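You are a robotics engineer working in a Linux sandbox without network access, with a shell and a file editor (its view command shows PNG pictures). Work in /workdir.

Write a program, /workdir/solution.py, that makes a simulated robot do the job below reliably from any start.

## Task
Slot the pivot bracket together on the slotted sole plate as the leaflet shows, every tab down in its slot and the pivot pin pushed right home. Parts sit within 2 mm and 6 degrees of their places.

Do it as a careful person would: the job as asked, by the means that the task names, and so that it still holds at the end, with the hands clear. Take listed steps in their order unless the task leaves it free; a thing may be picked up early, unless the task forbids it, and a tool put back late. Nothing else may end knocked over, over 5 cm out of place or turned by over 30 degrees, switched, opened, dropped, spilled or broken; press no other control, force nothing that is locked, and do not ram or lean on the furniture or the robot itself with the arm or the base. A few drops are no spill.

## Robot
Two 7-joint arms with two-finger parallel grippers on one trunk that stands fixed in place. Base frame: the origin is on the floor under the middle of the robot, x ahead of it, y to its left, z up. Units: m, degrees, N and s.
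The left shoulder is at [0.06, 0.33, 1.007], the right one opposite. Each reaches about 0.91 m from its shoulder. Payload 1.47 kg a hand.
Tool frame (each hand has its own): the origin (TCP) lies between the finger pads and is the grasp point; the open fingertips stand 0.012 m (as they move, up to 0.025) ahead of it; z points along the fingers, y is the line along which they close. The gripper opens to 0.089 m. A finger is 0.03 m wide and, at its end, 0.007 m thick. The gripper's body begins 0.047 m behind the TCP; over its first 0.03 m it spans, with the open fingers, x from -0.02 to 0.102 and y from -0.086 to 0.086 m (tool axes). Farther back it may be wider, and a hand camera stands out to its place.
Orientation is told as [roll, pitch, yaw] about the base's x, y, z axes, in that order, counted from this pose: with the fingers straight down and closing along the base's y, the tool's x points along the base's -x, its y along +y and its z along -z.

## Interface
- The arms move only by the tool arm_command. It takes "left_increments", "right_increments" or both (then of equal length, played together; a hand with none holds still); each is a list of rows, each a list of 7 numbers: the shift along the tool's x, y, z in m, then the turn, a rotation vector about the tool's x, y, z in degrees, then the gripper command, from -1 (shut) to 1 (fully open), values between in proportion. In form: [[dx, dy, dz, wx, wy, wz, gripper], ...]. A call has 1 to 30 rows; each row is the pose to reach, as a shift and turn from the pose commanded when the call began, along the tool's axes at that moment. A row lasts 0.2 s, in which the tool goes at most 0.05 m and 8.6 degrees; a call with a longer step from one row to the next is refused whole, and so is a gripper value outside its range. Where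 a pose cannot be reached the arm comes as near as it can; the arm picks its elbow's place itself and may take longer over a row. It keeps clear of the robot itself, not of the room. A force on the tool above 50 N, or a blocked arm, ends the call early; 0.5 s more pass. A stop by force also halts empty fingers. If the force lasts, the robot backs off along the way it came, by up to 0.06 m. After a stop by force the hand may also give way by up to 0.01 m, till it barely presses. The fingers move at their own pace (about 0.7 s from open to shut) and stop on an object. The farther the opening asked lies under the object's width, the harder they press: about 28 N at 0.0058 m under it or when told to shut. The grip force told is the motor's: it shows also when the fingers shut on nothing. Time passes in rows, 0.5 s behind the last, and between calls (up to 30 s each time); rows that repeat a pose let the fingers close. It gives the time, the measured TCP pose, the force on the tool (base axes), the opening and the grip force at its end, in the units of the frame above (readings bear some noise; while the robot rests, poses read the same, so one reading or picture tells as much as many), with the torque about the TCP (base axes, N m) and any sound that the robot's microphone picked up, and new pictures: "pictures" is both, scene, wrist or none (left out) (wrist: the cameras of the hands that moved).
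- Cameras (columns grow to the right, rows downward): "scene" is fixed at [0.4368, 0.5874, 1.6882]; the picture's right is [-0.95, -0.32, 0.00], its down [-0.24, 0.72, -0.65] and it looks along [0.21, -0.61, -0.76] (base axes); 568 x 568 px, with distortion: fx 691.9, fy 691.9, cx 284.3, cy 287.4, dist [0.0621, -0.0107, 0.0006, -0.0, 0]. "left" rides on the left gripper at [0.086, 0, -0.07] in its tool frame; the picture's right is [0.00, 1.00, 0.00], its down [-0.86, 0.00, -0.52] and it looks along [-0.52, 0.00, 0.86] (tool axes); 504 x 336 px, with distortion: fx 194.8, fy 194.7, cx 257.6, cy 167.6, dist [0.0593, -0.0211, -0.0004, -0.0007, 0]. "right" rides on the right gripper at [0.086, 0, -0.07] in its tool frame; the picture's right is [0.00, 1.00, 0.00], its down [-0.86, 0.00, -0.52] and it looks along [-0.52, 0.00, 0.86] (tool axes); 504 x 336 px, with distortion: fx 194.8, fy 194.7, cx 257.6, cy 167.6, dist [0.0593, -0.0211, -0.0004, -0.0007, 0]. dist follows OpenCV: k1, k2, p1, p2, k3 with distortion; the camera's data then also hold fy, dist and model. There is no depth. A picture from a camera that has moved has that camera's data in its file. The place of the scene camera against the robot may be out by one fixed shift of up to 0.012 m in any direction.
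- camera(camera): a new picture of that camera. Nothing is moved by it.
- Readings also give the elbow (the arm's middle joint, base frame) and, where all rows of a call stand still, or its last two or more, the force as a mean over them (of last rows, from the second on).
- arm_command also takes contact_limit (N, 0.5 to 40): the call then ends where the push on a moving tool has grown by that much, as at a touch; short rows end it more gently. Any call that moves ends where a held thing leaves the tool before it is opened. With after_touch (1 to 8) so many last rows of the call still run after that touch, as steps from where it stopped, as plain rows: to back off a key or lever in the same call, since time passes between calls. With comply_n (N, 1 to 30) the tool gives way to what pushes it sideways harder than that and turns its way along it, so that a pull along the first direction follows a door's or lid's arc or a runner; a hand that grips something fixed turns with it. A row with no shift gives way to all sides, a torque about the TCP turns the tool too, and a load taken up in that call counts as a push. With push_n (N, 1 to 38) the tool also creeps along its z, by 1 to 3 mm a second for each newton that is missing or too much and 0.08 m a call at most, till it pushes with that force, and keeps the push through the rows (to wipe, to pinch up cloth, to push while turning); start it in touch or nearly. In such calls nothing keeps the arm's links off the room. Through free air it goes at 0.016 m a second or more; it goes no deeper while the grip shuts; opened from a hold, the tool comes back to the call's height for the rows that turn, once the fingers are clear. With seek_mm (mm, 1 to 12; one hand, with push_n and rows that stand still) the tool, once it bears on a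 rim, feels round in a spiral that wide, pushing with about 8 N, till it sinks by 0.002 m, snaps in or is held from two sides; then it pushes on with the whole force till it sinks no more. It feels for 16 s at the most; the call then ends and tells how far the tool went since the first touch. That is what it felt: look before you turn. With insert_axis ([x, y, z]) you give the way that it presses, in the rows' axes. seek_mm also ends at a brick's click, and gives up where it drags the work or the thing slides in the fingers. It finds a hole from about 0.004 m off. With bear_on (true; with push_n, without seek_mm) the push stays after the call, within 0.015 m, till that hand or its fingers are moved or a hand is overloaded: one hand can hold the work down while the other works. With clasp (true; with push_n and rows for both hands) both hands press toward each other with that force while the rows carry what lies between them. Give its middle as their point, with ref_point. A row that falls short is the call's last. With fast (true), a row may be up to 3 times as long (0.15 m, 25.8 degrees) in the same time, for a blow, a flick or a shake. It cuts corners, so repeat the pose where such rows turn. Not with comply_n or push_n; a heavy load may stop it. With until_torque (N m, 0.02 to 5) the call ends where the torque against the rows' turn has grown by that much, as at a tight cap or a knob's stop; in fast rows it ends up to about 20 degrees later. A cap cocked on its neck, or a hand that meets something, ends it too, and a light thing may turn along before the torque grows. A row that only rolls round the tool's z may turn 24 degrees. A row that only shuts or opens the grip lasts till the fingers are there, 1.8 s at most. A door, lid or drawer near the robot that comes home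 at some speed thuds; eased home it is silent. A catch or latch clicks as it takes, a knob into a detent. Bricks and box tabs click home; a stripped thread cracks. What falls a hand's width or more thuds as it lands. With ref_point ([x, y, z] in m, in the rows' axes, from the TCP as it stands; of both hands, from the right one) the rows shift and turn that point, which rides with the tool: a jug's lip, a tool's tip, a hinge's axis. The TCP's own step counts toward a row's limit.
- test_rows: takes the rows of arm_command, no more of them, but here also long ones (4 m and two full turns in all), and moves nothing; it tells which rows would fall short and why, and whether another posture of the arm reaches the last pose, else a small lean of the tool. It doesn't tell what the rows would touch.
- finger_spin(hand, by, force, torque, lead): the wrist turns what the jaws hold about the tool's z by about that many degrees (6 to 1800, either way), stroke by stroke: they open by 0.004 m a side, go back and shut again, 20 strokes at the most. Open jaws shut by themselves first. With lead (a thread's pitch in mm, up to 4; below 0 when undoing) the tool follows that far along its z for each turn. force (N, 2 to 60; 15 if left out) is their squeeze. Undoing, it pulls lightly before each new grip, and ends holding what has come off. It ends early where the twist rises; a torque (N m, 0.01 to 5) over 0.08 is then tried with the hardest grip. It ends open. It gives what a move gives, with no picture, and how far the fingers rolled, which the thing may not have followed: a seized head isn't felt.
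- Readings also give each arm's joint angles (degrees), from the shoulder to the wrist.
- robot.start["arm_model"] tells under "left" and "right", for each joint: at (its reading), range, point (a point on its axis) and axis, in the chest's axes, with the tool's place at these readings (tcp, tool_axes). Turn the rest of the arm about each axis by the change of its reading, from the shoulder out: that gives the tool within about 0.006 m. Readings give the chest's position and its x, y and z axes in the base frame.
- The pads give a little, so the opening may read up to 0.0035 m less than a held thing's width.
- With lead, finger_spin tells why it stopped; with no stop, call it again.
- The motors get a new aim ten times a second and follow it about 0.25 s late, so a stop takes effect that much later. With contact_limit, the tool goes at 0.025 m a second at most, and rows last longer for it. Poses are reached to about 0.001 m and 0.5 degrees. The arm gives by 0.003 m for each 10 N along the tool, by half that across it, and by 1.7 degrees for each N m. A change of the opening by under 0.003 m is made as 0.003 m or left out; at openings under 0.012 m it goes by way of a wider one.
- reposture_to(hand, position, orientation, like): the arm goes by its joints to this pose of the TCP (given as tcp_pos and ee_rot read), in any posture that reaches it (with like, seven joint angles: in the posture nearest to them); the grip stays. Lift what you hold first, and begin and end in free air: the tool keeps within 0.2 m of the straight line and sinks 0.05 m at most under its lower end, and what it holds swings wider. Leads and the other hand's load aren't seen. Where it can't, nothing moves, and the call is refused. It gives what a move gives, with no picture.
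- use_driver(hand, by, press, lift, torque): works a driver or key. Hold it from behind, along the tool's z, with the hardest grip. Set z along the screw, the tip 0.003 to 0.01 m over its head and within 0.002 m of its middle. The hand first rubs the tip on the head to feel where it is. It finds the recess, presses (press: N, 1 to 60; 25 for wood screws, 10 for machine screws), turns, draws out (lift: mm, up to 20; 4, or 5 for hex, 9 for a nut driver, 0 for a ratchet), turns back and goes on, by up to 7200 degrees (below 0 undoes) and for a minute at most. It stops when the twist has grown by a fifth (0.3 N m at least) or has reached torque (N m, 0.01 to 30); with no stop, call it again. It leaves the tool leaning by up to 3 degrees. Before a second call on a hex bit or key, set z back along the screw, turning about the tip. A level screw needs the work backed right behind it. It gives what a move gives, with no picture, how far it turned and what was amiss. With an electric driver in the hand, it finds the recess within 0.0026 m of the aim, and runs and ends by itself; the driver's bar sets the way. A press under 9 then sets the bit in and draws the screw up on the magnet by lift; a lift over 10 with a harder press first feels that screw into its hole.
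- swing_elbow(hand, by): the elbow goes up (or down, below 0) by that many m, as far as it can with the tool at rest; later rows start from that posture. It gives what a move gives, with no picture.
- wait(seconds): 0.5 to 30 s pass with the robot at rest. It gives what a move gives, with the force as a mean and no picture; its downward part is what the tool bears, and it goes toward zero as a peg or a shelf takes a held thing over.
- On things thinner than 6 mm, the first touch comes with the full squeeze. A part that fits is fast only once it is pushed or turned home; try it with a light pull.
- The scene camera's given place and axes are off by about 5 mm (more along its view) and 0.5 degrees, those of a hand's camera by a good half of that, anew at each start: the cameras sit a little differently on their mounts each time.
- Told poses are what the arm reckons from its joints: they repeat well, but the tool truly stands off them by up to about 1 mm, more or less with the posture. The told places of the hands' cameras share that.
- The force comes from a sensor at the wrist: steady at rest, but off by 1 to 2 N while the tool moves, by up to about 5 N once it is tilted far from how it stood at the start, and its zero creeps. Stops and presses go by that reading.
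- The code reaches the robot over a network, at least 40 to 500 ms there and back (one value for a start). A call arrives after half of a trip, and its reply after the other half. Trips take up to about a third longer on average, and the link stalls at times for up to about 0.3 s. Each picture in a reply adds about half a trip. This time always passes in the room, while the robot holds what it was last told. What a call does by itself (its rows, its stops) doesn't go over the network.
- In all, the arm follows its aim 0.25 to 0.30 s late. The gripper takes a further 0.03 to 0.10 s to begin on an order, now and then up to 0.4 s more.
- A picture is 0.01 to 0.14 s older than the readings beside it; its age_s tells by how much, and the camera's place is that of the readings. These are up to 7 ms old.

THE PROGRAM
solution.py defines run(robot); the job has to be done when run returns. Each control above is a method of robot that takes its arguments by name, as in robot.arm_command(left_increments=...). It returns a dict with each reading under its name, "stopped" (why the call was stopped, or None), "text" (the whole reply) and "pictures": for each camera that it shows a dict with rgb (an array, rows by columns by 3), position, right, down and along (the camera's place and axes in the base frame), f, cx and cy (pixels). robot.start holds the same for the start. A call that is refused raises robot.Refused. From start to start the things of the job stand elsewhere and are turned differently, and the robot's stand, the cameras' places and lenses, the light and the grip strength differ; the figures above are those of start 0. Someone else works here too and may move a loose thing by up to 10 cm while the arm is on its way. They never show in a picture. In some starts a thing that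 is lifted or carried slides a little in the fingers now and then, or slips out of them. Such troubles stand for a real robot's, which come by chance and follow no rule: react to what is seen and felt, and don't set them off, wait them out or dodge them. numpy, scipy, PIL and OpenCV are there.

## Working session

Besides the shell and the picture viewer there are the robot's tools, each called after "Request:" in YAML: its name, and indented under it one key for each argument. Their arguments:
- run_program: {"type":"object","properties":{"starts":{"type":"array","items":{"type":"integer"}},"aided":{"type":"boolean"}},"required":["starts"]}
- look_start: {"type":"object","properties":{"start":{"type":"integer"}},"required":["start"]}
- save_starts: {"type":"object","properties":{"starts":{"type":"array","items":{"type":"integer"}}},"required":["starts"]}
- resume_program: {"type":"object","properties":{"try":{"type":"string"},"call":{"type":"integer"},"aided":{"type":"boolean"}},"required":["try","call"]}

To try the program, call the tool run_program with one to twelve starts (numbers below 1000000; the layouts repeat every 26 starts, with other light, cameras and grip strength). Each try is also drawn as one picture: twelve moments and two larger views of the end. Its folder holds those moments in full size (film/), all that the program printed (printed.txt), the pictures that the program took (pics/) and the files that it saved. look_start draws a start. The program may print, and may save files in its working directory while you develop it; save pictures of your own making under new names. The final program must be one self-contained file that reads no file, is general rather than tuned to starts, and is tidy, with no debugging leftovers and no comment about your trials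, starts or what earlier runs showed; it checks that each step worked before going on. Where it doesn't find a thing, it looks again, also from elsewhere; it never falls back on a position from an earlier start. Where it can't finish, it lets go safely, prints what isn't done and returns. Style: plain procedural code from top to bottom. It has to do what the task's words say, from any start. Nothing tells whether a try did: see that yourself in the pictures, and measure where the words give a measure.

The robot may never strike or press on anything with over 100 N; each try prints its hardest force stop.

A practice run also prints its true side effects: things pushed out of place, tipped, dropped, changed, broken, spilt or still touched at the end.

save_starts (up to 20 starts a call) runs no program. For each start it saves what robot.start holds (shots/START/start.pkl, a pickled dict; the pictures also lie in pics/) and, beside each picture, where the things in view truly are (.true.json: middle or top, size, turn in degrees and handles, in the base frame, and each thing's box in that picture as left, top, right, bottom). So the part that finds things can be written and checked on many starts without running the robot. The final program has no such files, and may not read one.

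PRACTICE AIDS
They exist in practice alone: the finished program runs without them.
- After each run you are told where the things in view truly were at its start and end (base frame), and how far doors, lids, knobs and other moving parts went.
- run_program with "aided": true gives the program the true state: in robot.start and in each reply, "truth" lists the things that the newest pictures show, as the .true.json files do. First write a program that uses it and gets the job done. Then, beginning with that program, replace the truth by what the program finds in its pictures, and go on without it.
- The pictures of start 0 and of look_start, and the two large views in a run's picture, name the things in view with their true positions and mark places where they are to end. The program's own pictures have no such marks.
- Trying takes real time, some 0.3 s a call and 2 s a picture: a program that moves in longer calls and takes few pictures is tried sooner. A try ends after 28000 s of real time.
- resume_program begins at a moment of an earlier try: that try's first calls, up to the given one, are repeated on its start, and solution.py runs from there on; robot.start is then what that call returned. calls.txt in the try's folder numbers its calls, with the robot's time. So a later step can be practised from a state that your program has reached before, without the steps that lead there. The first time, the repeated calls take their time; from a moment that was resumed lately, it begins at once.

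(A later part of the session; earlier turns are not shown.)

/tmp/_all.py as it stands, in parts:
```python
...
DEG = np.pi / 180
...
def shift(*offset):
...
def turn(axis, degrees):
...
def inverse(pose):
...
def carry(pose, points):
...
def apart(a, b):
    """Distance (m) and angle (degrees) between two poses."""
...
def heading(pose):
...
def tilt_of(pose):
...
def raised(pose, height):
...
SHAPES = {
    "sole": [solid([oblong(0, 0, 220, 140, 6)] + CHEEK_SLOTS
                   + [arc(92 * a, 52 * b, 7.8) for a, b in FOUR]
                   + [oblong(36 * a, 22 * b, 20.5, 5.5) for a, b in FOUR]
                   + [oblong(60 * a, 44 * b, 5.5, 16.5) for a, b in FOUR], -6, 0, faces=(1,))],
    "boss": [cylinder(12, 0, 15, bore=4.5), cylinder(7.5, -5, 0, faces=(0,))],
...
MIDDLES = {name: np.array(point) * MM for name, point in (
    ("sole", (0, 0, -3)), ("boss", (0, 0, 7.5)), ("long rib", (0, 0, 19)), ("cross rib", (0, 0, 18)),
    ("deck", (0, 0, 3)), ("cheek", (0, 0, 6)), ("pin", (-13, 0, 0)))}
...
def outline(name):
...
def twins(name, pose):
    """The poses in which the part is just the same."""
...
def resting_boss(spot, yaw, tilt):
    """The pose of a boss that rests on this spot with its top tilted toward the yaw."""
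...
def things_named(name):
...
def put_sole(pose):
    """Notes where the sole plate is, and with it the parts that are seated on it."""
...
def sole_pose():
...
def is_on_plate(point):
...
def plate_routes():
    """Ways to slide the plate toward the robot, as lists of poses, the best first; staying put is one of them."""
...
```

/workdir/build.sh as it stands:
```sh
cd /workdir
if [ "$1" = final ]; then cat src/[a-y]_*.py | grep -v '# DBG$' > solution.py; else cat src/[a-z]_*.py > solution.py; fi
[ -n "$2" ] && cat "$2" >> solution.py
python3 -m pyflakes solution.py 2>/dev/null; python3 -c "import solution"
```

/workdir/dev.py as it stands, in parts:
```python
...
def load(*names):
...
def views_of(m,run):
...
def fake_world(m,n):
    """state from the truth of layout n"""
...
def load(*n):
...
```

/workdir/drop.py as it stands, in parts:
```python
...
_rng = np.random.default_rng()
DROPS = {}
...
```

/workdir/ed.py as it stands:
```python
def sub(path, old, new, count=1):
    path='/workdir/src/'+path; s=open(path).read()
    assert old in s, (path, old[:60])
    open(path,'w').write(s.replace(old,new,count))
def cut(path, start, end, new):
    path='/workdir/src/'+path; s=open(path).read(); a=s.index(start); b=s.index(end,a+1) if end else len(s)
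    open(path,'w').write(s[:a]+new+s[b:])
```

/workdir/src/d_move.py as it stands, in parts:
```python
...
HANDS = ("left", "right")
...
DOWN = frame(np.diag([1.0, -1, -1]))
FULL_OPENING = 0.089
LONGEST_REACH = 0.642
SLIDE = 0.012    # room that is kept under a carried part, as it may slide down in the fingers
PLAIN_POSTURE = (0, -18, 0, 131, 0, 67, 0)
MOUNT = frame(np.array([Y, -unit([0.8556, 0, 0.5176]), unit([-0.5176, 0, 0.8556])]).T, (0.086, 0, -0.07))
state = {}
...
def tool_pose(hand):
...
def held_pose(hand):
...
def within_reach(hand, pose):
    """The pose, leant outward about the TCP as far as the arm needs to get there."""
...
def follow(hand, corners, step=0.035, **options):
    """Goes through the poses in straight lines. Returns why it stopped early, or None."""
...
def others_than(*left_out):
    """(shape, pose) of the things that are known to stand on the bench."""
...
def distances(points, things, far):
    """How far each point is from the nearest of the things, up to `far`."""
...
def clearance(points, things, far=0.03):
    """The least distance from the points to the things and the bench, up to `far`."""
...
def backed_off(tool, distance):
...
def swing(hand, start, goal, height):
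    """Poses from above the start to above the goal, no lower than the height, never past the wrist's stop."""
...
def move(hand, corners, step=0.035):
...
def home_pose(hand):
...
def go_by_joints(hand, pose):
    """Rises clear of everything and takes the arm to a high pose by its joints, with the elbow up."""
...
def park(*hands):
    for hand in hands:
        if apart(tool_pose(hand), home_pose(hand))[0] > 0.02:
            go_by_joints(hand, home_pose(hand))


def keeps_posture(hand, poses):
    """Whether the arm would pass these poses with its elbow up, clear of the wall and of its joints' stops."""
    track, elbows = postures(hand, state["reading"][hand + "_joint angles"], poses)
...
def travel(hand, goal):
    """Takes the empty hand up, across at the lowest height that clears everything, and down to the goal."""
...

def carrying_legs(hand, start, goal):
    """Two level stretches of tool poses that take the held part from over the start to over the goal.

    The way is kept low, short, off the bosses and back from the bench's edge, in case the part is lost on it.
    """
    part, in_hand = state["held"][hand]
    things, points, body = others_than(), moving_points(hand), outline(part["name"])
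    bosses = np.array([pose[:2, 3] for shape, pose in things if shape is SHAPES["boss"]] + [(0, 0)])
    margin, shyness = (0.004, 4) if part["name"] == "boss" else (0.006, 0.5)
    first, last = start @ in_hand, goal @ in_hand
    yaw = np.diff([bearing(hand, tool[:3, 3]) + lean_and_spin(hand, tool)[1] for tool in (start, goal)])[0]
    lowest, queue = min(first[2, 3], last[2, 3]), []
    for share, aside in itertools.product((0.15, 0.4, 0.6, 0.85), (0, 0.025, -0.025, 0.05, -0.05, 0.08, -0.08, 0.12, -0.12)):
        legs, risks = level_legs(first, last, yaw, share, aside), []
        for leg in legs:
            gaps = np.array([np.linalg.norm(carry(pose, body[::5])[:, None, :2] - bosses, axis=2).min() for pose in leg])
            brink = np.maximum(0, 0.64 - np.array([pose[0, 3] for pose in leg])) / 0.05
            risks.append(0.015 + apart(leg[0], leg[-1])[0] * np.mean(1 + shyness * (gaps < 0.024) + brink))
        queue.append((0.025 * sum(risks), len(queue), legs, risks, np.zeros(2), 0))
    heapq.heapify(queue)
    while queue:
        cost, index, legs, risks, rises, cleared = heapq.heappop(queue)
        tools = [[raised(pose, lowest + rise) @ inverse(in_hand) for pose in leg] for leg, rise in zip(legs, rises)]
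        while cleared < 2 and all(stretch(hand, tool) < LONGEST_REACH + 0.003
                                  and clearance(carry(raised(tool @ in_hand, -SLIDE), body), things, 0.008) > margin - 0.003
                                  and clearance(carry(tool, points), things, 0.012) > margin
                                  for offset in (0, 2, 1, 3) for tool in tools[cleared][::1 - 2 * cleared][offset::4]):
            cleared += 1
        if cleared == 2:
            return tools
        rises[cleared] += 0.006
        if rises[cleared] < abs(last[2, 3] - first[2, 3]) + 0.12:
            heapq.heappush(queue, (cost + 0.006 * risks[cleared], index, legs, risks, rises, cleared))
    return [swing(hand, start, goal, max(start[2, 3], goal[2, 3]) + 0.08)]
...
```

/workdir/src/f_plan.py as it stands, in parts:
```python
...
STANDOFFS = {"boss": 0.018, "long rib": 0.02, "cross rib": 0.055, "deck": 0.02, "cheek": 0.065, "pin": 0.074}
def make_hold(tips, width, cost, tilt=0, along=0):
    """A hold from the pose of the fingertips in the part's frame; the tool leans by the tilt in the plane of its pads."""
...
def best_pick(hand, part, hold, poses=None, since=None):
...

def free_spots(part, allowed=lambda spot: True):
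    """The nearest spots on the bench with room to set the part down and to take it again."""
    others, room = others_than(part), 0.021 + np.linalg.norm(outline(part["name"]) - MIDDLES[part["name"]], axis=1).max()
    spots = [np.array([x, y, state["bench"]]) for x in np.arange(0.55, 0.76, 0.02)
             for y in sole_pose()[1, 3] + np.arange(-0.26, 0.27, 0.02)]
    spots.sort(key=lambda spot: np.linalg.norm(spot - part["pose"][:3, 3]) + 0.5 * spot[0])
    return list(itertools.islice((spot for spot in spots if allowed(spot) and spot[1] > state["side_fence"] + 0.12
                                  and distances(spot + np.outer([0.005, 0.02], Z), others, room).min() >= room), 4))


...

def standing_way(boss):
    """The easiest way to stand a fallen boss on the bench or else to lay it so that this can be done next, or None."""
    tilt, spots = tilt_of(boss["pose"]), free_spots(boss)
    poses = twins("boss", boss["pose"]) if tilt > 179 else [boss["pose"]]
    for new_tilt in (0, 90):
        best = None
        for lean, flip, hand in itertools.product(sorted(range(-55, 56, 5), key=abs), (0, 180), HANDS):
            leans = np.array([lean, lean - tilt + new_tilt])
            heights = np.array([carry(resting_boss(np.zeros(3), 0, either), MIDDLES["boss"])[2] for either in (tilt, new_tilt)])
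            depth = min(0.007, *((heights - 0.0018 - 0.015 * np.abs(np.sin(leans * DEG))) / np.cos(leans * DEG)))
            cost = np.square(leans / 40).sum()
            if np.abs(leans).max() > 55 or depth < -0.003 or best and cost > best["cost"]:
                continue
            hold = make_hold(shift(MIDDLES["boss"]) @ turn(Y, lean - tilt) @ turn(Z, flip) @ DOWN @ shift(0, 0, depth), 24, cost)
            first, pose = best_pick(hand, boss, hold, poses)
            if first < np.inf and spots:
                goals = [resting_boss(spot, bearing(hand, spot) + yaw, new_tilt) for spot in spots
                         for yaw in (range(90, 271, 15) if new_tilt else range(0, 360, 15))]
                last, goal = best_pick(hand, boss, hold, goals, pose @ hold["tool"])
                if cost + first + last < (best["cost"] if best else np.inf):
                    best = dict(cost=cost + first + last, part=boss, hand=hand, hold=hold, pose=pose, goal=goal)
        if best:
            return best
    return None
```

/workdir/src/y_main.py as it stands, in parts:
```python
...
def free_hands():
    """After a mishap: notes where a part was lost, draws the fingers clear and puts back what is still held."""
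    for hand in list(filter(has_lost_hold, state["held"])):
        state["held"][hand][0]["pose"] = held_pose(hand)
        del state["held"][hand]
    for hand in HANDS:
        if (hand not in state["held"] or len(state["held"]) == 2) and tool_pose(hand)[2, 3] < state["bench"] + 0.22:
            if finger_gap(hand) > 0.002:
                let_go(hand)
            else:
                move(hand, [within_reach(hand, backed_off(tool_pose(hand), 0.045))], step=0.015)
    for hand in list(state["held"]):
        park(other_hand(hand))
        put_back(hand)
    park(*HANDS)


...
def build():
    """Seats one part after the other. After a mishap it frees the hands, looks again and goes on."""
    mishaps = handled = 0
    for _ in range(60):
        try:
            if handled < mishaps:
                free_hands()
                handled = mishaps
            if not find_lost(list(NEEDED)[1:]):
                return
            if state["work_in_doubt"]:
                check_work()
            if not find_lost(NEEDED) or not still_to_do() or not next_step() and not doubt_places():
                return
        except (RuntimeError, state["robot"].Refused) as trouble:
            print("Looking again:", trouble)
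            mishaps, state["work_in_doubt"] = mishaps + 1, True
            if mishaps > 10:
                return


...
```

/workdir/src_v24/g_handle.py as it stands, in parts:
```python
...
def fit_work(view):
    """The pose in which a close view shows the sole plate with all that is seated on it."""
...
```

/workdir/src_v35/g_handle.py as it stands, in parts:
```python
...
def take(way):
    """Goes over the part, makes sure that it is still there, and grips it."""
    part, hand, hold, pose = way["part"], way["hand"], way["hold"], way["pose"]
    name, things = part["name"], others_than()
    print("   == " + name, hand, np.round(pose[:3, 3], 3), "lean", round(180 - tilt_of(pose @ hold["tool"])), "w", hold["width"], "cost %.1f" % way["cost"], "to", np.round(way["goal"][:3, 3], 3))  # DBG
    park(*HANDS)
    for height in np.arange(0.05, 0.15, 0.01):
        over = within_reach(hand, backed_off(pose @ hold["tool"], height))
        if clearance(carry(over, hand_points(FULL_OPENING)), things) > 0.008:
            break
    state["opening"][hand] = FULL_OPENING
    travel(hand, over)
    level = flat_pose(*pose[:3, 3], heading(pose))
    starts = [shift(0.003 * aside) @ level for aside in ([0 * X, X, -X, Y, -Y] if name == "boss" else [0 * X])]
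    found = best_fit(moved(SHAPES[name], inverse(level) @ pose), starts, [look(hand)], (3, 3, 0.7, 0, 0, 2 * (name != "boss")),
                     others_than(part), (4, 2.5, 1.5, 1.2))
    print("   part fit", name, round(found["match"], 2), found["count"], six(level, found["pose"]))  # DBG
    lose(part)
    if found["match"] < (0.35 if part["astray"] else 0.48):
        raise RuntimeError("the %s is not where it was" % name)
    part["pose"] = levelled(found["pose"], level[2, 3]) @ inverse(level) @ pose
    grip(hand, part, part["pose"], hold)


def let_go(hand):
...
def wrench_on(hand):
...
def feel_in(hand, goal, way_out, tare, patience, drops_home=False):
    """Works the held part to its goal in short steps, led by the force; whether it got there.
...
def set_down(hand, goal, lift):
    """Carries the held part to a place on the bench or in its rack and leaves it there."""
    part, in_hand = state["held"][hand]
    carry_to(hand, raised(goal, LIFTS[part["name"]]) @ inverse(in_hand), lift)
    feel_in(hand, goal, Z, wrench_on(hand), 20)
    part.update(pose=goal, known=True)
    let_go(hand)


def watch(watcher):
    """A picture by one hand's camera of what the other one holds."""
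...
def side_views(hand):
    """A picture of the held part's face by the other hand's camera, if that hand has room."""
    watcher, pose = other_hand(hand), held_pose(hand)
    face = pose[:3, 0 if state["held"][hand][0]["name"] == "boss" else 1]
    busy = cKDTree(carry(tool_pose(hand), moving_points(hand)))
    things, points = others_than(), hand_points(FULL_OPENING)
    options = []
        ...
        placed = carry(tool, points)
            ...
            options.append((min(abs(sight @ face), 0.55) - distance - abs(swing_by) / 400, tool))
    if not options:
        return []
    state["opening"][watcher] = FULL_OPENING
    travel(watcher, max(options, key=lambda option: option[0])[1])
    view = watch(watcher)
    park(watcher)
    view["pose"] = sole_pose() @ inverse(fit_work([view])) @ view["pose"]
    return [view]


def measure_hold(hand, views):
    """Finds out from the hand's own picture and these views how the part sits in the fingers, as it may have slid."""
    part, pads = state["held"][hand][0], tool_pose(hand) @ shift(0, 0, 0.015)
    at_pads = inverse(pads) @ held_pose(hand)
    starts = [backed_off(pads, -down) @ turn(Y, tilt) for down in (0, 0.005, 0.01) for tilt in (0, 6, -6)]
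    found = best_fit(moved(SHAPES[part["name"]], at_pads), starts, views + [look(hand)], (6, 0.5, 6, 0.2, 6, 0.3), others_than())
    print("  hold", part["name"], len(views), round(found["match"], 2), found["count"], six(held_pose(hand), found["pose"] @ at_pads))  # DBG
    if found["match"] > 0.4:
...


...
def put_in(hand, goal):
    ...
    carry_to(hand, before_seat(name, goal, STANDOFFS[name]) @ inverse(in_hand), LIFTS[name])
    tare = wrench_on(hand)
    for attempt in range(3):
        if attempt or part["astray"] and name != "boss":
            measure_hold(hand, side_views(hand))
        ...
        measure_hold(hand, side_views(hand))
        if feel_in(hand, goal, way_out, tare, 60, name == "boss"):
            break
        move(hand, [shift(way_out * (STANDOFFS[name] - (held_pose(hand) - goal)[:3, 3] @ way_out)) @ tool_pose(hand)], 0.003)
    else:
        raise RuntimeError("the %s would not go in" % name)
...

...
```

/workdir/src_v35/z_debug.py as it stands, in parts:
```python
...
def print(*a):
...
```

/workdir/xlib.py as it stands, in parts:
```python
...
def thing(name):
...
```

```bash
cd /workdir && awk '/== cross rib/{n++} n==2' runs/036_start110/log.txt | cut -c1-190 | grep  "      feel" | head -26; awk '/== cross rib/{n++} n==3' runs/036_start110/log.txt | cut -c1-190 | grep  "      feel" | head -26 | tail -12;  cat > q.py <<'EOF'
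from dev import *
m=load(*"abcdefghy")
V=views_of(m,'036_start110')
for k in (103,104,105):
    v=V[k]
    for t in v['truth']:
        if 'rib' in t['name'] or 'sole' in t['name']: print(k,t['name'],t['centre'],t['yaw'],t.get('tilt'))
    print([ (t['name'],np.round(t['pose'][:3,3],4),round(m.heading(t['pose']),1)) for t in v['things'] if t['name']=='sole'])
EOF
python3 q.py
```

```text
      feel 0 [ 0.4 -0.1 55.5 -0.1 -0.2 -0. ] [0. 0. 0.] [0. 0. 0.]
      feel 0 [ 0.4 -0.1 52.2 -0.1 -0.1 -0. ] [-0.1 -0.3  0.2] [ 0.06 -0.03  0.  ]
      feel 0 [-0.4 -1.  48.6 -0.1 -0.1 -0. ] [0.  0.  0.1] [-0.01 -0.02  0.  ]
      feel 0 [ 0.1  0.8 45.2  0.3  0.2 -0. ] [0.  0.  0.2] [-0.01 -0.02  0.  ]
      feel 0 [ 0.2 -0.1 42.4 -0.2 -0.2 -0. ] [-0.5  0.2  0.2] [-0.04 -0.1  -0.  ]
      feel 0 [-0.1 -0.2 38.6 -0.1 -0.1 -0. ] [ 0.1 -0.3 -0.2] [0.06 0.01 0.02]
      feel 0 [-0.2 -0.  35.4  0.3  0.2 -0. ] [-0.   0.3  0.2] [-0.05 -0.01 -0.  ]
      feel 0 [ 0.  -0.1 31.4 -0.1 -0.1  0.5] [ 0.1  0.1 -0.1] [-0.01  0.    0.01]
      feel 0 [ 0.2 -0.2 28.2 -0.1 -0.1 -0. ] [-0.1  0.2  0.2] [-0.03 -0.03 -0.  ]
      feel 0 [ 0.1 -0.2 24.8 -0.1 -0.1 -0. ] [-0.2  0.2  0. ] [-0.04 -0.06 -0.  ]
      feel 0 [-0.1 -0.  20.6  0.3  0.2 -0. ] [-0.3  0.2  0.2] [-0.04 -0.06 -0.  ]
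      feel 0 [ 0.1 -0.1 16.2 -0.1 -0.1 -0. ] [0.2 0.2 0.2] [-0.05  0.03 -0.01]
      feel 0 [ 0.1  0.1 13.1 -0.1 -0.1 -0. ] [-0.2 -0.   0.3] [ 0.   -0.05  0.  ]
      feel 0 [ 0.2 -0.1 10.  -0.1 -0.1 -0. ] [0.1 0.  0.2] [ 0. -0. -0.]
      feel 0 [ 0.2  0.1  7.1  0.3  0.2 -0. ] [-0.3 -0.  -0.1] [-0.01 -0.06 -0.  ]
      feel 0 [ 0.3 -0.   4.4 -0.1  0.1 -0. ] [0.5 0.  3.1] [ 0.01  0.14 -0.  ]
      feel 1 [ 0.3 -0.2  4.3 -0.1  0.1 -0.1] [-1.1  1.5  7.3] [-0.06  0.3  -0.05]
      feel 2 [-0.1 -0.1  4.3 -0.1 -0.1 -0. ] [-1.7  0.8  6.3] [-0.01 -0.18 -0.  ]
      feel 3 [ 0.   0.1  4.4 -0.1 -0.2 -0. ] [0.9 0.  4.4] [-0.06 -0.06 -0.  ]
      feel 4 [ 0.1  0.1  4.5  0.3 -0.2 -0. ] [0.6 0.  2.8] [-0.05 -0.23 -0.01]
      feel 5 [-0.1 -0.   4.5 -0.1 -0.1  0.3] [ 0.2 -0.8  4. ] [-0.   -0.25 -0.03]
      feel 0 [-0.7  0.6 25.5  0.   0.2  0.1] [0. 0. 0.] [0. 0. 0.]
      feel 0 [ 0.4 -0.4 22.9 -0.2 -0.5  0.1] [-0.1 -0.   0.2] [ 0.01 -0.   -0.01]
      feel 0 [ 0.  -0.2 20.4 -0.1  0.2  0.1] [ 0.  -0.2  0.3] [0.06 0.02 0.  ]
      feel 0 [ 0.2 -0.3 17.8 -0.1  0.2  0.1] [ 0.1 -0.3  0. ] [0.07 0.02 0.  ]
      feel 0 [ 0.6  0.4 15.3  0.2 -0.2  0.1] [-0.   0.1 -0.1] [-0.   -0.    0.01]
      feel 0 [-0.1 -0.6 21.1 -0.3  0.1 -0. ] [-0.2  0.   0.5] [ 0.01 -0.05 -0.01]
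      feel 0 [-0.2 -0.5 18.7 -0.3  0.1 -0. ] [-0.1  0.   0.4] [ 0.01 -0.01 -0.01]
      feel 0 [-0.1 -0.4 16.3  0.4  0.   0. ] [-0.3 -0.1  0.3] [ 0.01 -0.05 -0.02]
      feel 0 [-0.6  0.7 13.8  0.4  0.  -0.1] [-0.6 -0.4  0.8] [-0.06 -0.08 -0.06]
      feel 0 [-0.4  0.1 11.2 -0.4  0.1 -0. ] [ 0.1 -0.1  0.3] [-0.01  0.02 -0.02]
      feel 0 [ 0.4 -0.   9.4  0.  -0.3 -0.1] [-0.3 -0.6  1.3] [-0.24 -0.07 -0.18]
      feel 0 [ 0.1 -0.1  6.8  0.1  0.4 -0. ] [-0.2 -0.4  0.5] [ 0.06 -0.02 -0.02]
      feel 0 [ 0.4  0.1  4.4 -0.1 -0.3 -0.1] [-0.3  0.2  0.3] [-0.03 -0.06 -0.02]
      feel 0 [ 0.3  0.1  1.6 -0.1 -0.3 -0.1] [-0.4  0.2  0.6] [-0.05 -0.06 -0.02]
      feel 0 [ 0.3  0.3  0.7  0.   0.2 -0.2] [-0.6 -1.1  4.2] [ 0.01 -0.2  -0.06]
      feel 1 [-0.  -0.3  0.5  0.1  0.   0.4] [0.2 0.1 3.6] [ 0.02 -0.14 -0.  ]
      feel 2 [-0.2 -0.2  0.5  0.   0.   0.2] [-0.4 -2.1  7.6] [ 0.    0.21 -0.  ]
103 slotted sole plate [0.659, -0.038, 0.743] -92.0 0
103 long rib [0.637, -0.037, 0.766] -93.0 0
103 sloped cross rib [0.658, -0.098, 0.819] -2.0 0
103 long rib [0.682, -0.038, 0.766] -93.0 0
103 sloped cross rib [0.662, 0.023, 0.763] -2.0 0
[('sole', array([ 0.66, -0.04,  0.75]), np.float64(87.7))]
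104 slotted sole plate [0.659, -0.037, 0.743] -93.0 0
104 long rib [0.636, -0.036, 0.766] -93.0 0
104 sloped cross rib [0.657, -0.097, 0.854] -2.0 0
104 long rib [0.681, -0.038, 0.766] -93.0 0
104 sloped cross rib [0.662, 0.023, 0.763] -3.0 0
[('sole', array([ 0.66, -0.04,  0.75]), np.float64(87.6))]
105 slotted sole plate [0.659, -0.037, 0.743] -93.0 0
105 long rib [0.636, -0.036, 0.766] -93.0 0
105 sloped cross rib [0.657, -0.097, 0.854] -2.0 0
105 long rib [0.681, -0.038, 0.766] -93.0 0
105 sloped cross rib [0.662, 0.023, 0.763] -3.0 0
[('sole', array([ 0.66, -0.04,  0.75]), np.float64(87.6))]
```

```bash
cd /workdir && cat > q.py <<'EOF'
from ed import *
sub('d_move.py','''SLIDE = 0.012    # room that is kept under a carried part, as it may slide down in the fingers
''','''# How far a part may hang down in the fingers once it has slid; so much room is kept between it and the work.
SLIDES = {"boss": 0.012, "long rib": 0.025, "cross rib": 0.02, "deck": 0.018, "cheek": 0.02, "pin": 0.014}
''')
sub('d_move.py','''    bosses = np.array([pose[:2, 3] for shape, pose in things if shape is SHAPES["boss"]] + [(0, 0)])
''','''    work = others_than(*(thing for thing in state["things"] if thing["seat"] is None and thing["name"] not in ("sole", "boss")))
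    bosses = np.array([pose[:2, 3] for shape, pose in work if shape is SHAPES["boss"]] + [(0, 0)])
''')
sub('d_move.py','''                                  and clearance(carry(raised(tool @ in_hand, -SLIDE), body), things, 0.008) > margin - 0.003
''','''                                  and clears_if_slid(carry(tool @ in_hand, body), SLIDES[part["name"]], work)
                                  and clears_if_slid(carry(tool @ in_hand, body), SLIDES["boss"], things)
''')
sub('d_move.py','''def carrying_legs(''','''def clears_if_slid(points, slide, things):
    lowered = np.c_[points[:, :2], np.maximum(points[:, 2] - slide, state["bench"] + 0.002)]
    return distances(lowered, things, 0.004).min() > 0.002


def carrying_legs(''')
sub('d_move.py','''        if apart(tool_pose(hand), home_pose(hand))[0] > 0.02:
            go_by_joints(hand, home_pose(hand))
''','''        if apart(tool_pose(hand), home_pose(hand))[0] > 0.02:
            try:
                go_by_joints(hand, home_pose(hand))
            except state["robot"].Refused:
                move(hand, swing(hand, tool_pose(hand), home_pose(hand), 0))
''')
cut('g_handle.py','''    if not options:
        return []
    state["opening"][watcher]''','def measure_hold','''    state["opening"][watcher] = FULL_OPENING
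    for _, tool in sorted(options, key=lambda option: -option[0]):
        try:
            travel(watcher, tool)
        except state["robot"].Refused:
            continue
        view = watch(watcher)
        park(watcher)
        view["pose"] = sole_pose() @ inverse(fit_work([view])) @ view["pose"]
        return [view]
    return []


''')
sub('g_handle.py','''(3, 3, 0.7, 0, 0, 2 * (name != "boss")),
                     others_than(part), (4, 2.5, 1.5, 1.2))''','''(3, 3, 0.7, 0, 0, 2),
                     others_than(part), (4, 2.5, 1.5, 1.2))''')
sub('g_handle.py','''    tare = wrench_on(hand)
    for attempt in range(3):
''','''    if state["work_in_doubt"]:
        raise RuntimeError("something was heard to fall")
    tare = wrench_on(hand)
    for attempt in range(3):
''')
sub('g_handle.py','''        if feel_in(hand, goal, way_out, tare, 60, name == "boss"):
            break
        move(hand, [shift(way_out * (STANDOFFS[name] - (held_pose(hand) - goal)[:3, 3] @ way_out)) @ tool_pose(hand)], 0.003)
''','''        off = (held_pose(hand) - goal)[:3, 3]
        in_line = np.linalg.norm(np.cross(off, way_out)) < 0.0025 and apart(held_pose(hand), goal)[1] < 3
        if (in_line or attempt) and feel_in(hand, goal, way_out, tare, 60, name == "boss"):
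            break
        move(hand, [shift(way_out * (STANDOFFS[name] - (held_pose(hand) - goal)[:3, 3] @ way_out)) @ tool_pose(hand)], 0.003)
''')
sub('y_main.py','''                move(hand, [within_reach(hand, backed_off(tool_pose(hand), 0.045))], step=0.015)
    for hand in list''','''                follow(hand, [within_reach(hand, backed_off(tool_pose(hand), 0.045))], step=0.015)
    for hand in list''')
sub('f_plan.py','def free_spots(part, allowed=lambda spot: True):','def free_spots(part, allowed=lambda spot: True, count=4):')
sub('f_plan.py','''.min() >= room), 4))''','''.min() >= room), count))''')
cut('f_plan.py','def standing_way(boss):',None,'''def tipping_way(boss, new_tilt, spots, yaws=range(0, 360, 15)):
    """The easiest way to take a fallen boss and to set it on one of the spots with a new tilt, or None."""
    tilt, best = tilt_of(boss["pose"]), None
    poses = twins("boss", boss["pose"]) if tilt > 179 else [boss["pose"]]
    goals = [resting_boss(spot, yaw, new_tilt) for spot in spots for yaw in yaws]
    heights = np.array([carry(resting_boss(np.zeros(3), 0, either), MIDDLES["boss"])[2] for either in (tilt, new_tilt)])
    for lean, flip, hand in itertools.product(sorted(range(-55, 56, 5), key=abs), (0, 180), HANDS):
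        leans = np.array([lean, lean - tilt + new_tilt])
        depth = min(0.007, *((heights - 0.0018 - 0.015 * np.abs(np.sin(leans * DEG))) / np.cos(leans * DEG)))
        cost = np.square(leans / 40).sum()
        if not goals or np.abs(leans).max() > 55 or depth < -0.003 or best and cost > best["cost"]:
            continue
        hold = make_hold(shift(MIDDLES["boss"]) @ turn(Y, lean - tilt) @ turn(Z, flip) @ DOWN @ shift(0, 0, depth), 24, cost)
        first, pose = best_pick(hand, boss, hold, poses)
        if first < np.inf:
            last, goal = best_pick(hand, boss, hold, goals, pose @ hold["tool"])
            if cost + first + last < (best["cost"] if best else np.inf):
                best = dict(cost=cost + first + last, part=boss, hand=hand, hold=hold, pose=pose, goal=goal)
    return best


def standing_way(boss):
    """The easiest way to stand a fallen boss on the bench or else to lay it so that this can be done next, or None."""
    pose, spots = boss["pose"], free_spots(boss, count=30)
    way = tipping_way(boss, 0, spots[:4]) or tipping_way(boss, 0, spots[4::4])
    for spot, yaw in itertools.product(spots, (180, 150, 210, 120, 240)):
        if not way:
            boss["pose"] = resting_boss(spot, yaw, 90)
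            onward = tipping_way(boss, 0, spots[:4])
            boss["pose"] = pose
            way = onward and onward["cost"] < 7 and tipping_way(boss, 90, [spot], [yaw])
    return way or None
''')
EOF
python3 q.py; sh build.sh; cat > q2.py <<'EOF'
from dev import *
import time,sys
m=load(*"abcdefghy"); m.print=lambda *a:None
rng=np.random.default_rng(int(sys.argv[1]))
for n in rng.permutation(26)[:13]:
    fake_world(m,int(n)); S=m.state
    for r in m.plate_routes()[:1]: m.put_sole(r[-1])
    b=m.things_named('boss')[0]; out=[]
    for k in range(4):
        while True:
            spot=np.r_[m.sole_pose()[:2,3]+rng.uniform(-1,1,2)*(.14,.2),.74]
            if m.is_on_plate(spot): spot[2]=.746
            pose=m.resting_boss(spot,rng.uniform(0,360),rng.choice([42,90,90,180]))
            if m.distances(m.carry(pose,m.outline('boss'))+[0,0,.002],m.others_than(b),.003).min()>.0015 and spot[0]>.51: break
        b['pose']=pose; t=time.time(); s='%.2f,%.2f t%d:'%(*spot[:2],m.tilt_of(pose)+.5)
        for i in range(3):
            w=m.standing_way(b)
            if not w: s+='NONE'; break
            s+='%.0f>'%w['cost']; b['pose']=w['goal']
            if m.tilt_of(b['pose'])<1: break
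        out.append(s+' %ds'%(time.time()-t))
    print(n,' | '.join(out),flush=True)
EOF
(timeout 550 python3 q2.py 1 > /tmp/a.txt & timeout 550 python3 q2.py 2 > /tmp/b.txt; wait); cat /tmp/a.txt /tmp/b.txt
```

```text
1 0.57,-0.11 t180:NONE 87s | 0.60,-0.21 t42:2> 6s | 0.57,-0.10 t180:NONE 84s | 0.76,-0.00 t180:NONE 47s
20 0.54,0.16 t90:0>6> 2s | 0.53,0.02 t90:4> 0s | 0.62,-0.20 t180:NONE 73s | 0.66,-0.12 t180:NONE 76s
7 0.65,0.03 t42:2> 6s | 0.74,0.10 t42:3> 1s | 0.57,0.15 t90:3>4> 5s | 0.64,-0.06 t180:NONE 21s
14 0.77,0.02 t90:4>6> 1s | 0.55,-0.12 t90:0>6> 1s | 0.72,-0.13 t180:NONE 72s | 0.63,0.02 t90:1>6> 1s
22 0.55,0.10 t42:2> 11s | 0.74,0.00 t90:NONE 44s | 0.66,0.09 t90:5> 1s | 0.75,-0.01 t90:5>4> 14s
20 0.69,-0.09 t90:1>6> 1s | 0.56,-0.19 t90:4> 0s | 0.61,-0.15 t180:NONE 78s | 0.55,0.01 t42:2> 3s
7 0.75,-0.13 t42:2> 4s | 0.65,0.08 t90:6> 0s | 0.72,0.06 t180:NONE 28s | 0.77,0.14 t42:NONE 29s
16 0.51,0.11 t90:1>6> 2s | 0.53,0.17 t90:0>4> 5s | 0.53,-0.06 t90:4> 1s | 0.64,-0.10 t42:1> 5s
18 0.56,0.01 t42:2> 3s | 0.52,-0.14 t42:2> 5s | 0.51,0.17 t180:NONE 60s | 0.57,0.03 t42:1> 3s
```

```bash
cd /workdir && cat > q.py <<'EOF'
from ed import *
cut('f_plan.py','def standing_way(boss):',None,'''def standing_way(boss):
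    """The next step in standing a fallen boss up, or None. It may first have to be laid with its top toward the robot."""
    pose, spots = boss["pose"], free_spots(boss, count=30)
    standing = tipping_way(boss, 0, spots[:4]) or tipping_way(boss, 0, spots[4::4])
    laying = standing or tipping_way(boss, 90, spots[:4]) or tipping_way(boss, 90, spots[4::4])
    if standing or not laying or abs(tilt_of(pose) - 90) > 20:
        return laying
    for spot, yaw in itertools.product(spots, (180, 150, 210, 120, 240)):
        boss["pose"] = resting_boss(spot, yaw, 90)
        onward = tipping_way(boss, 0, spots[:4])
        boss["pose"] = pose
        laying = onward and onward["cost"] < 7 and tipping_way(boss, 90, [spot], [yaw])
        if laying:
            return laying
    return None
''')
EOF
python3 q.py; sh build.sh; sed -i 's/for i in range(3):/for i in range(4):/' q2.py; (timeout 550 python3 q2.py 1 > /tmp/a.txt & timeout 550 python3 q2.py 2 > /tmp/b.txt; wait); cat /tmp/a.txt /tmp/b.txt
```

```text
1 0.57,-0.11 t180:NONE 0s | 0.60,-0.21 t42:2> 6s | 0.57,-0.10 t180:NONE 0s | 0.76,-0.00 t180:NONE 0s
20 0.54,0.16 t90:0>6> 4s | 0.53,0.02 t90:4> 0s | 0.62,-0.20 t180:NONE 0s | 0.66,-0.12 t180:NONE 0s
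7 0.65,0.03 t42:2> 6s | 0.74,0.10 t42:3> 1s | 0.57,0.15 t90:3>4> 8s | 0.64,-0.06 t180:NONE 0s
21 0.55,0.02 t180:NONE 0s | 0.54,-0.04 t180:NONE 0s | 0.61,0.00 t90:1>4> 6s | 0.75,0.10 t90:NONE 0s
17 0.68,-0.13 t180:NONE 0s | 0.73,-0.20 t42:NONE 0s | 0.54,-0.08 t42:2> 5s | 0.54,-0.07 t90:5> 0s
15 0.56,-0.07 t90:4> 0s | 0.59,0.06 t90:4> 1s | 0.61,0.11 t42:NONE 0s | 0.58,-0.02 t180:NONE 0s
24 0.77,-0.11 t90:NONE 0s | 0.52,-0.06 t90:4> 2s | 0.62,0.03 t90:4> 0s | 0.69,-0.06 t90:6> 0s
16 0.54,-0.14 t90:4> 2s | 0.60,-0.09 t42:1> 2s | 0.73,0.10 t180:NONE 0s | 0.53,-0.02 t90:4> 2s
25 0.55,-0.04 t180:NONE 0s | 0.73,-0.03 t90:2>4> 13s | 0.78,-0.08 t90:7> 0s | 0.54,0.05 t180:NONE 0s
11 0.62,-0.14 t90:4> 0s | 0.78,0.02 t90:4> 0s | 0.65,-0.10 t90:4> 1s | 0.56,0.17 t180:NONE 0s
2 0.60,0.10 t90:0>6> 4s | 0.64,-0.15 t90:NONE 0s | 0.77,-0.04 t180:NONE 0s | 0.56,0.21 t90:1>4> 7s
23 0.60,-0.01 t90:4> 0s | 0.56,0.02 t90:4> 1s | 0.66,-0.09 t180:NONE 0s | 0.52,0.18 t90:0>4> 7s
12 0.70,-0.02 t90:5> 0s | 0.53,0.15 t90:4> 1s | 0.52,-0.21 t90:4> 2s | 0.64,-0.05 t42:2> 5s
14 0.77,0.02 t90:4>6> 5s | 0.55,-0.12 t90:0>6> 3s | 0.72,-0.13 t180:NONE 0s | 0.63,0.02 t90:1>6> 2s
22 0.55,0.10 t42:2> 11s | 0.74,0.00 t90:NONE 0s | 0.66,0.09 t90:5> 1s | 0.75,-0.01 t90:5>4> 15s
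20 0.69,-0.09 t90:1>6> 1s | 0.56,-0.19 t90:4> 0s | 0.61,-0.15 t180:NONE 0s | 0.55,0.01 t42:2> 3s
7 0.75,-0.13 t42:2> 4s | 0.65,0.08 t90:6> 0s | 0.72,0.06 t180:NONE 0s | 0.77,0.14 t42:NONE 0s
16 0.51,0.11 t90:1>6> 2s | 0.53,0.17 t90:0>4> 5s | 0.53,-0.06 t90:4> 1s | 0.64,-0.10 t42:1> 5s
18 0.56,0.01 t42:2> 3s | 0.52,-0.14 t42:2> 5s | 0.51,0.17 t180:NONE 0s | 0.57,0.03 t42:1> 3s
24 0.61,0.11 t180:NONE 0s | 0.71,-0.05 t90:2>5> 6s | 0.64,0.08 t180:NONE 0s | 0.64,-0.09 t90:NONE 0s
6 0.77,0.03 t42:2>5> 1s | 0.59,-0.05 t90:4> 1s | 0.70,-0.09 t90:4> 1s | 0.65,0.00 t42:2> 10s
25 0.62,-0.01 t42:3> 6s | 0.71,0.05 t180:NONE 0s | 0.58,-0.07 t90:4>4> 6s | 0.70,-0.04 t90:2>4> 7s
12 0.57,-0.03 t90:4> 1s | 0.55,-0.04 t180:NONE 0s | 0.62,-0.16 t42:4> 0s | 0.66,-0.11 t42:2> 3s
15 0.67,0.06 t90:0>6> 6s | 0.53,-0.06 t42:2> 2s | 0.65,-0.06 t42:2> 5s | 0.62,-0.14 t180:NONE 0s
19 0.68,-0.13 t90:2>6> 3s | 0.54,-0.11 t90:4> 1s | 0.55,-0.09 t90:4> 2s | 0.70,-0.19 t42:2> 6s
2 0.55,0.14 t90:1>6> 9s | 0.59,-0.13 t90:4> 0s | 0.69,-0.07 t90:NONE 0s | 0.59,0.16 t90:4> 1s
```

```bash
cd /workdir && cat > q.py <<'EOF'
from ed import *
sub('f_plan.py','''    laying = standing or tipping_way(boss, 90, spots[:4]) or tipping_way(boss, 90, spots[4::4])
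''','''    lying = 112 if tilt_of(pose) > 135 else 90    # one that is upside down is tipped until it topples by itself
    laying = standing or tipping_way(boss, lying, spots[:4]) or tipping_way(boss, lying, spots[4::4])
''')
sub('g_handle.py','''    part.update(pose=goal, known=True)
    let_go(hand)
''','''    part.update(pose=goal, known=part["name"] != "boss" or tilt_of(goal) < 1)
    let_go(hand)
''')
EOF
python3 q.py; sh build.sh; sed -i "s/if m.tilt_of(b\['pose'\])<1: break/if m.tilt_of(b['pose'])<1: break\n            if m.tilt_of(b['pose'])>100: b['pose']=m.resting_boss(np.r_[m.middle_of(b)[:2],.74],m.heading(b['pose'])+180,90)/; s/rng.choice(\[42,90,90,180\])/180/; s/range(4):\$/range(3):/" q2.py;  (timeout 250 python3 q2.py 1 > /tmp/a.txt; wait); cat /tmp/a.txt
```

```text
1 0.57,-0.11 t180:2>7> 2s | 0.60,-0.21 t180:2>0>4> 5s | 0.70,-0.18 t180:2>0>4> 6s
20 0.65,-0.12 t180:2>0>6> 5s | 0.77,-0.02 t180:3>4>6> 34s | 0.67,0.08 t180:2>5> 4s
7 0.64,-0.15 t180:2>5> 3s | 0.75,0.07 t180:2>0>4> 8s | 0.75,0.03 t180:2>0>4> 8s
21 0.70,-0.17 t180:3>1>6> 9s | 0.72,-0.16 t180:3>1>6> 9s | 0.73,0.11 t180:NONE 0s
17 0.63,-0.12 t180:2>4>5> 16s | 0.67,0.06 t180:2>4> 4s | 0.75,0.10 t180:3>4>4> 34s
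15 0.67,-0.14 t180:2>0>4> 8s | 0.55,0.10 t180:2>4> 4s | 0.72,-0.17 t180:3>1>6> 7s
24 0.60,-0.21 t180:2>4> 4s | 0.59,0.08 t180:3>4> 4s | 0.71,-0.07 t180:2>4> 3s
16 0.57,0.18 t180:3>1>6> 7s | 0.58,-0.19 t180:2>0>4> 10s | 0.73,0.06 t180:2>6> 4s
```

```bash
cd /workdir && (python3 t10.py 2 10 14 17 > /tmp/a.txt &  python3 t10.py 8 12 23 25 > /tmp/b.txt; wait); cat /tmp/a.txt /tmp/b.txt | cut -c1-210; cat drop.py > snip.py; cat >> snip.py <<'EOF'
_begin1 = begin
def begin(robot):
    _begin1(robot); DROPS.clear()
    DROPS[str(_rng.choice(["long rib", "cross rib"]))] = 1
    DROPS[str(_rng.choice(["deck", "cheek", "pin"]))] = 1
EOF
sh build.sh dev snip.py
```

```text
2 slide(0.64 0.05 -173) bo>:3.6 bo:0.7 bo:1.1 bo:1.4 bo:1.5 lo:1.2 lo:2.1 cr:1.2 cr:1.8 de:1.2 ch:3.4 ch:3.7 pi:1.7  18s
10 slide(0.67 -0.14 -51) bo:0.8 bo:1.1 bo:1.4 bo:7.1 lo:1.8 lo:3.5 cr:1.5 cr:3.2 de:1.3 ch:2.9 ch:3.3 pi:2.1  7s
14 bo>:0.2 slide(0.66 -0.06 -170) bo:0.6 bo:0.8 bo:1.6 bo:1.6 lo:1.1 lo:2.9 cr:1.1 cr:4.4 de:1.3 ch:3.2 ch:3.6 pi:1.8  12s
17 bo>:0.2 slide(0.63 -0.03 -92) bo:0.5 bo:0.7 bo:1.0 bo:6.9 lo:1.3 lo:2.6 cr:0.9 cr:2.0 de:1.3 ch:3.1 ch:3.1 pi:1.7  12s
8 slide(0.69 -0.10 159) bo:0.5 bo:1.6 bo:2.0 bo:3.2 lo:1.8 lo:2.8 cr:2.2 cr:3.0 de:1.2 ch:2.9 ch:3.2 pi:1.8  11s
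12 slide(0.63 -0.03 -107) bo:0.6 bo:0.8 bo:0.8 bo:4.8 lo:1.4 lo:2.7 cr:0.9 cr:1.6 de:1.2 ch:3.2 ch:3.2 pi:1.7  12s
23 bo>:0.2 bo>:0.3 slide(0.64 -0.00 171) bo:0.7 bo:0.8 bo:1.2 bo:3.5 lo:1.1 lo:2.3 cr:1.1 cr:3.7 de:1.3 ch:3.2 ch:3.3 pi:1.8  10s
25 bo>:0.4 slide(0.65 -0.04 -102) bo:0.8 bo:0.8 bo:1.2 bo:5.5 lo:1.3 lo:3.1 cr:1.0 cr:2.3 de:1.2 ch:3.1 ch:3.1 pi:1.7  12s
```

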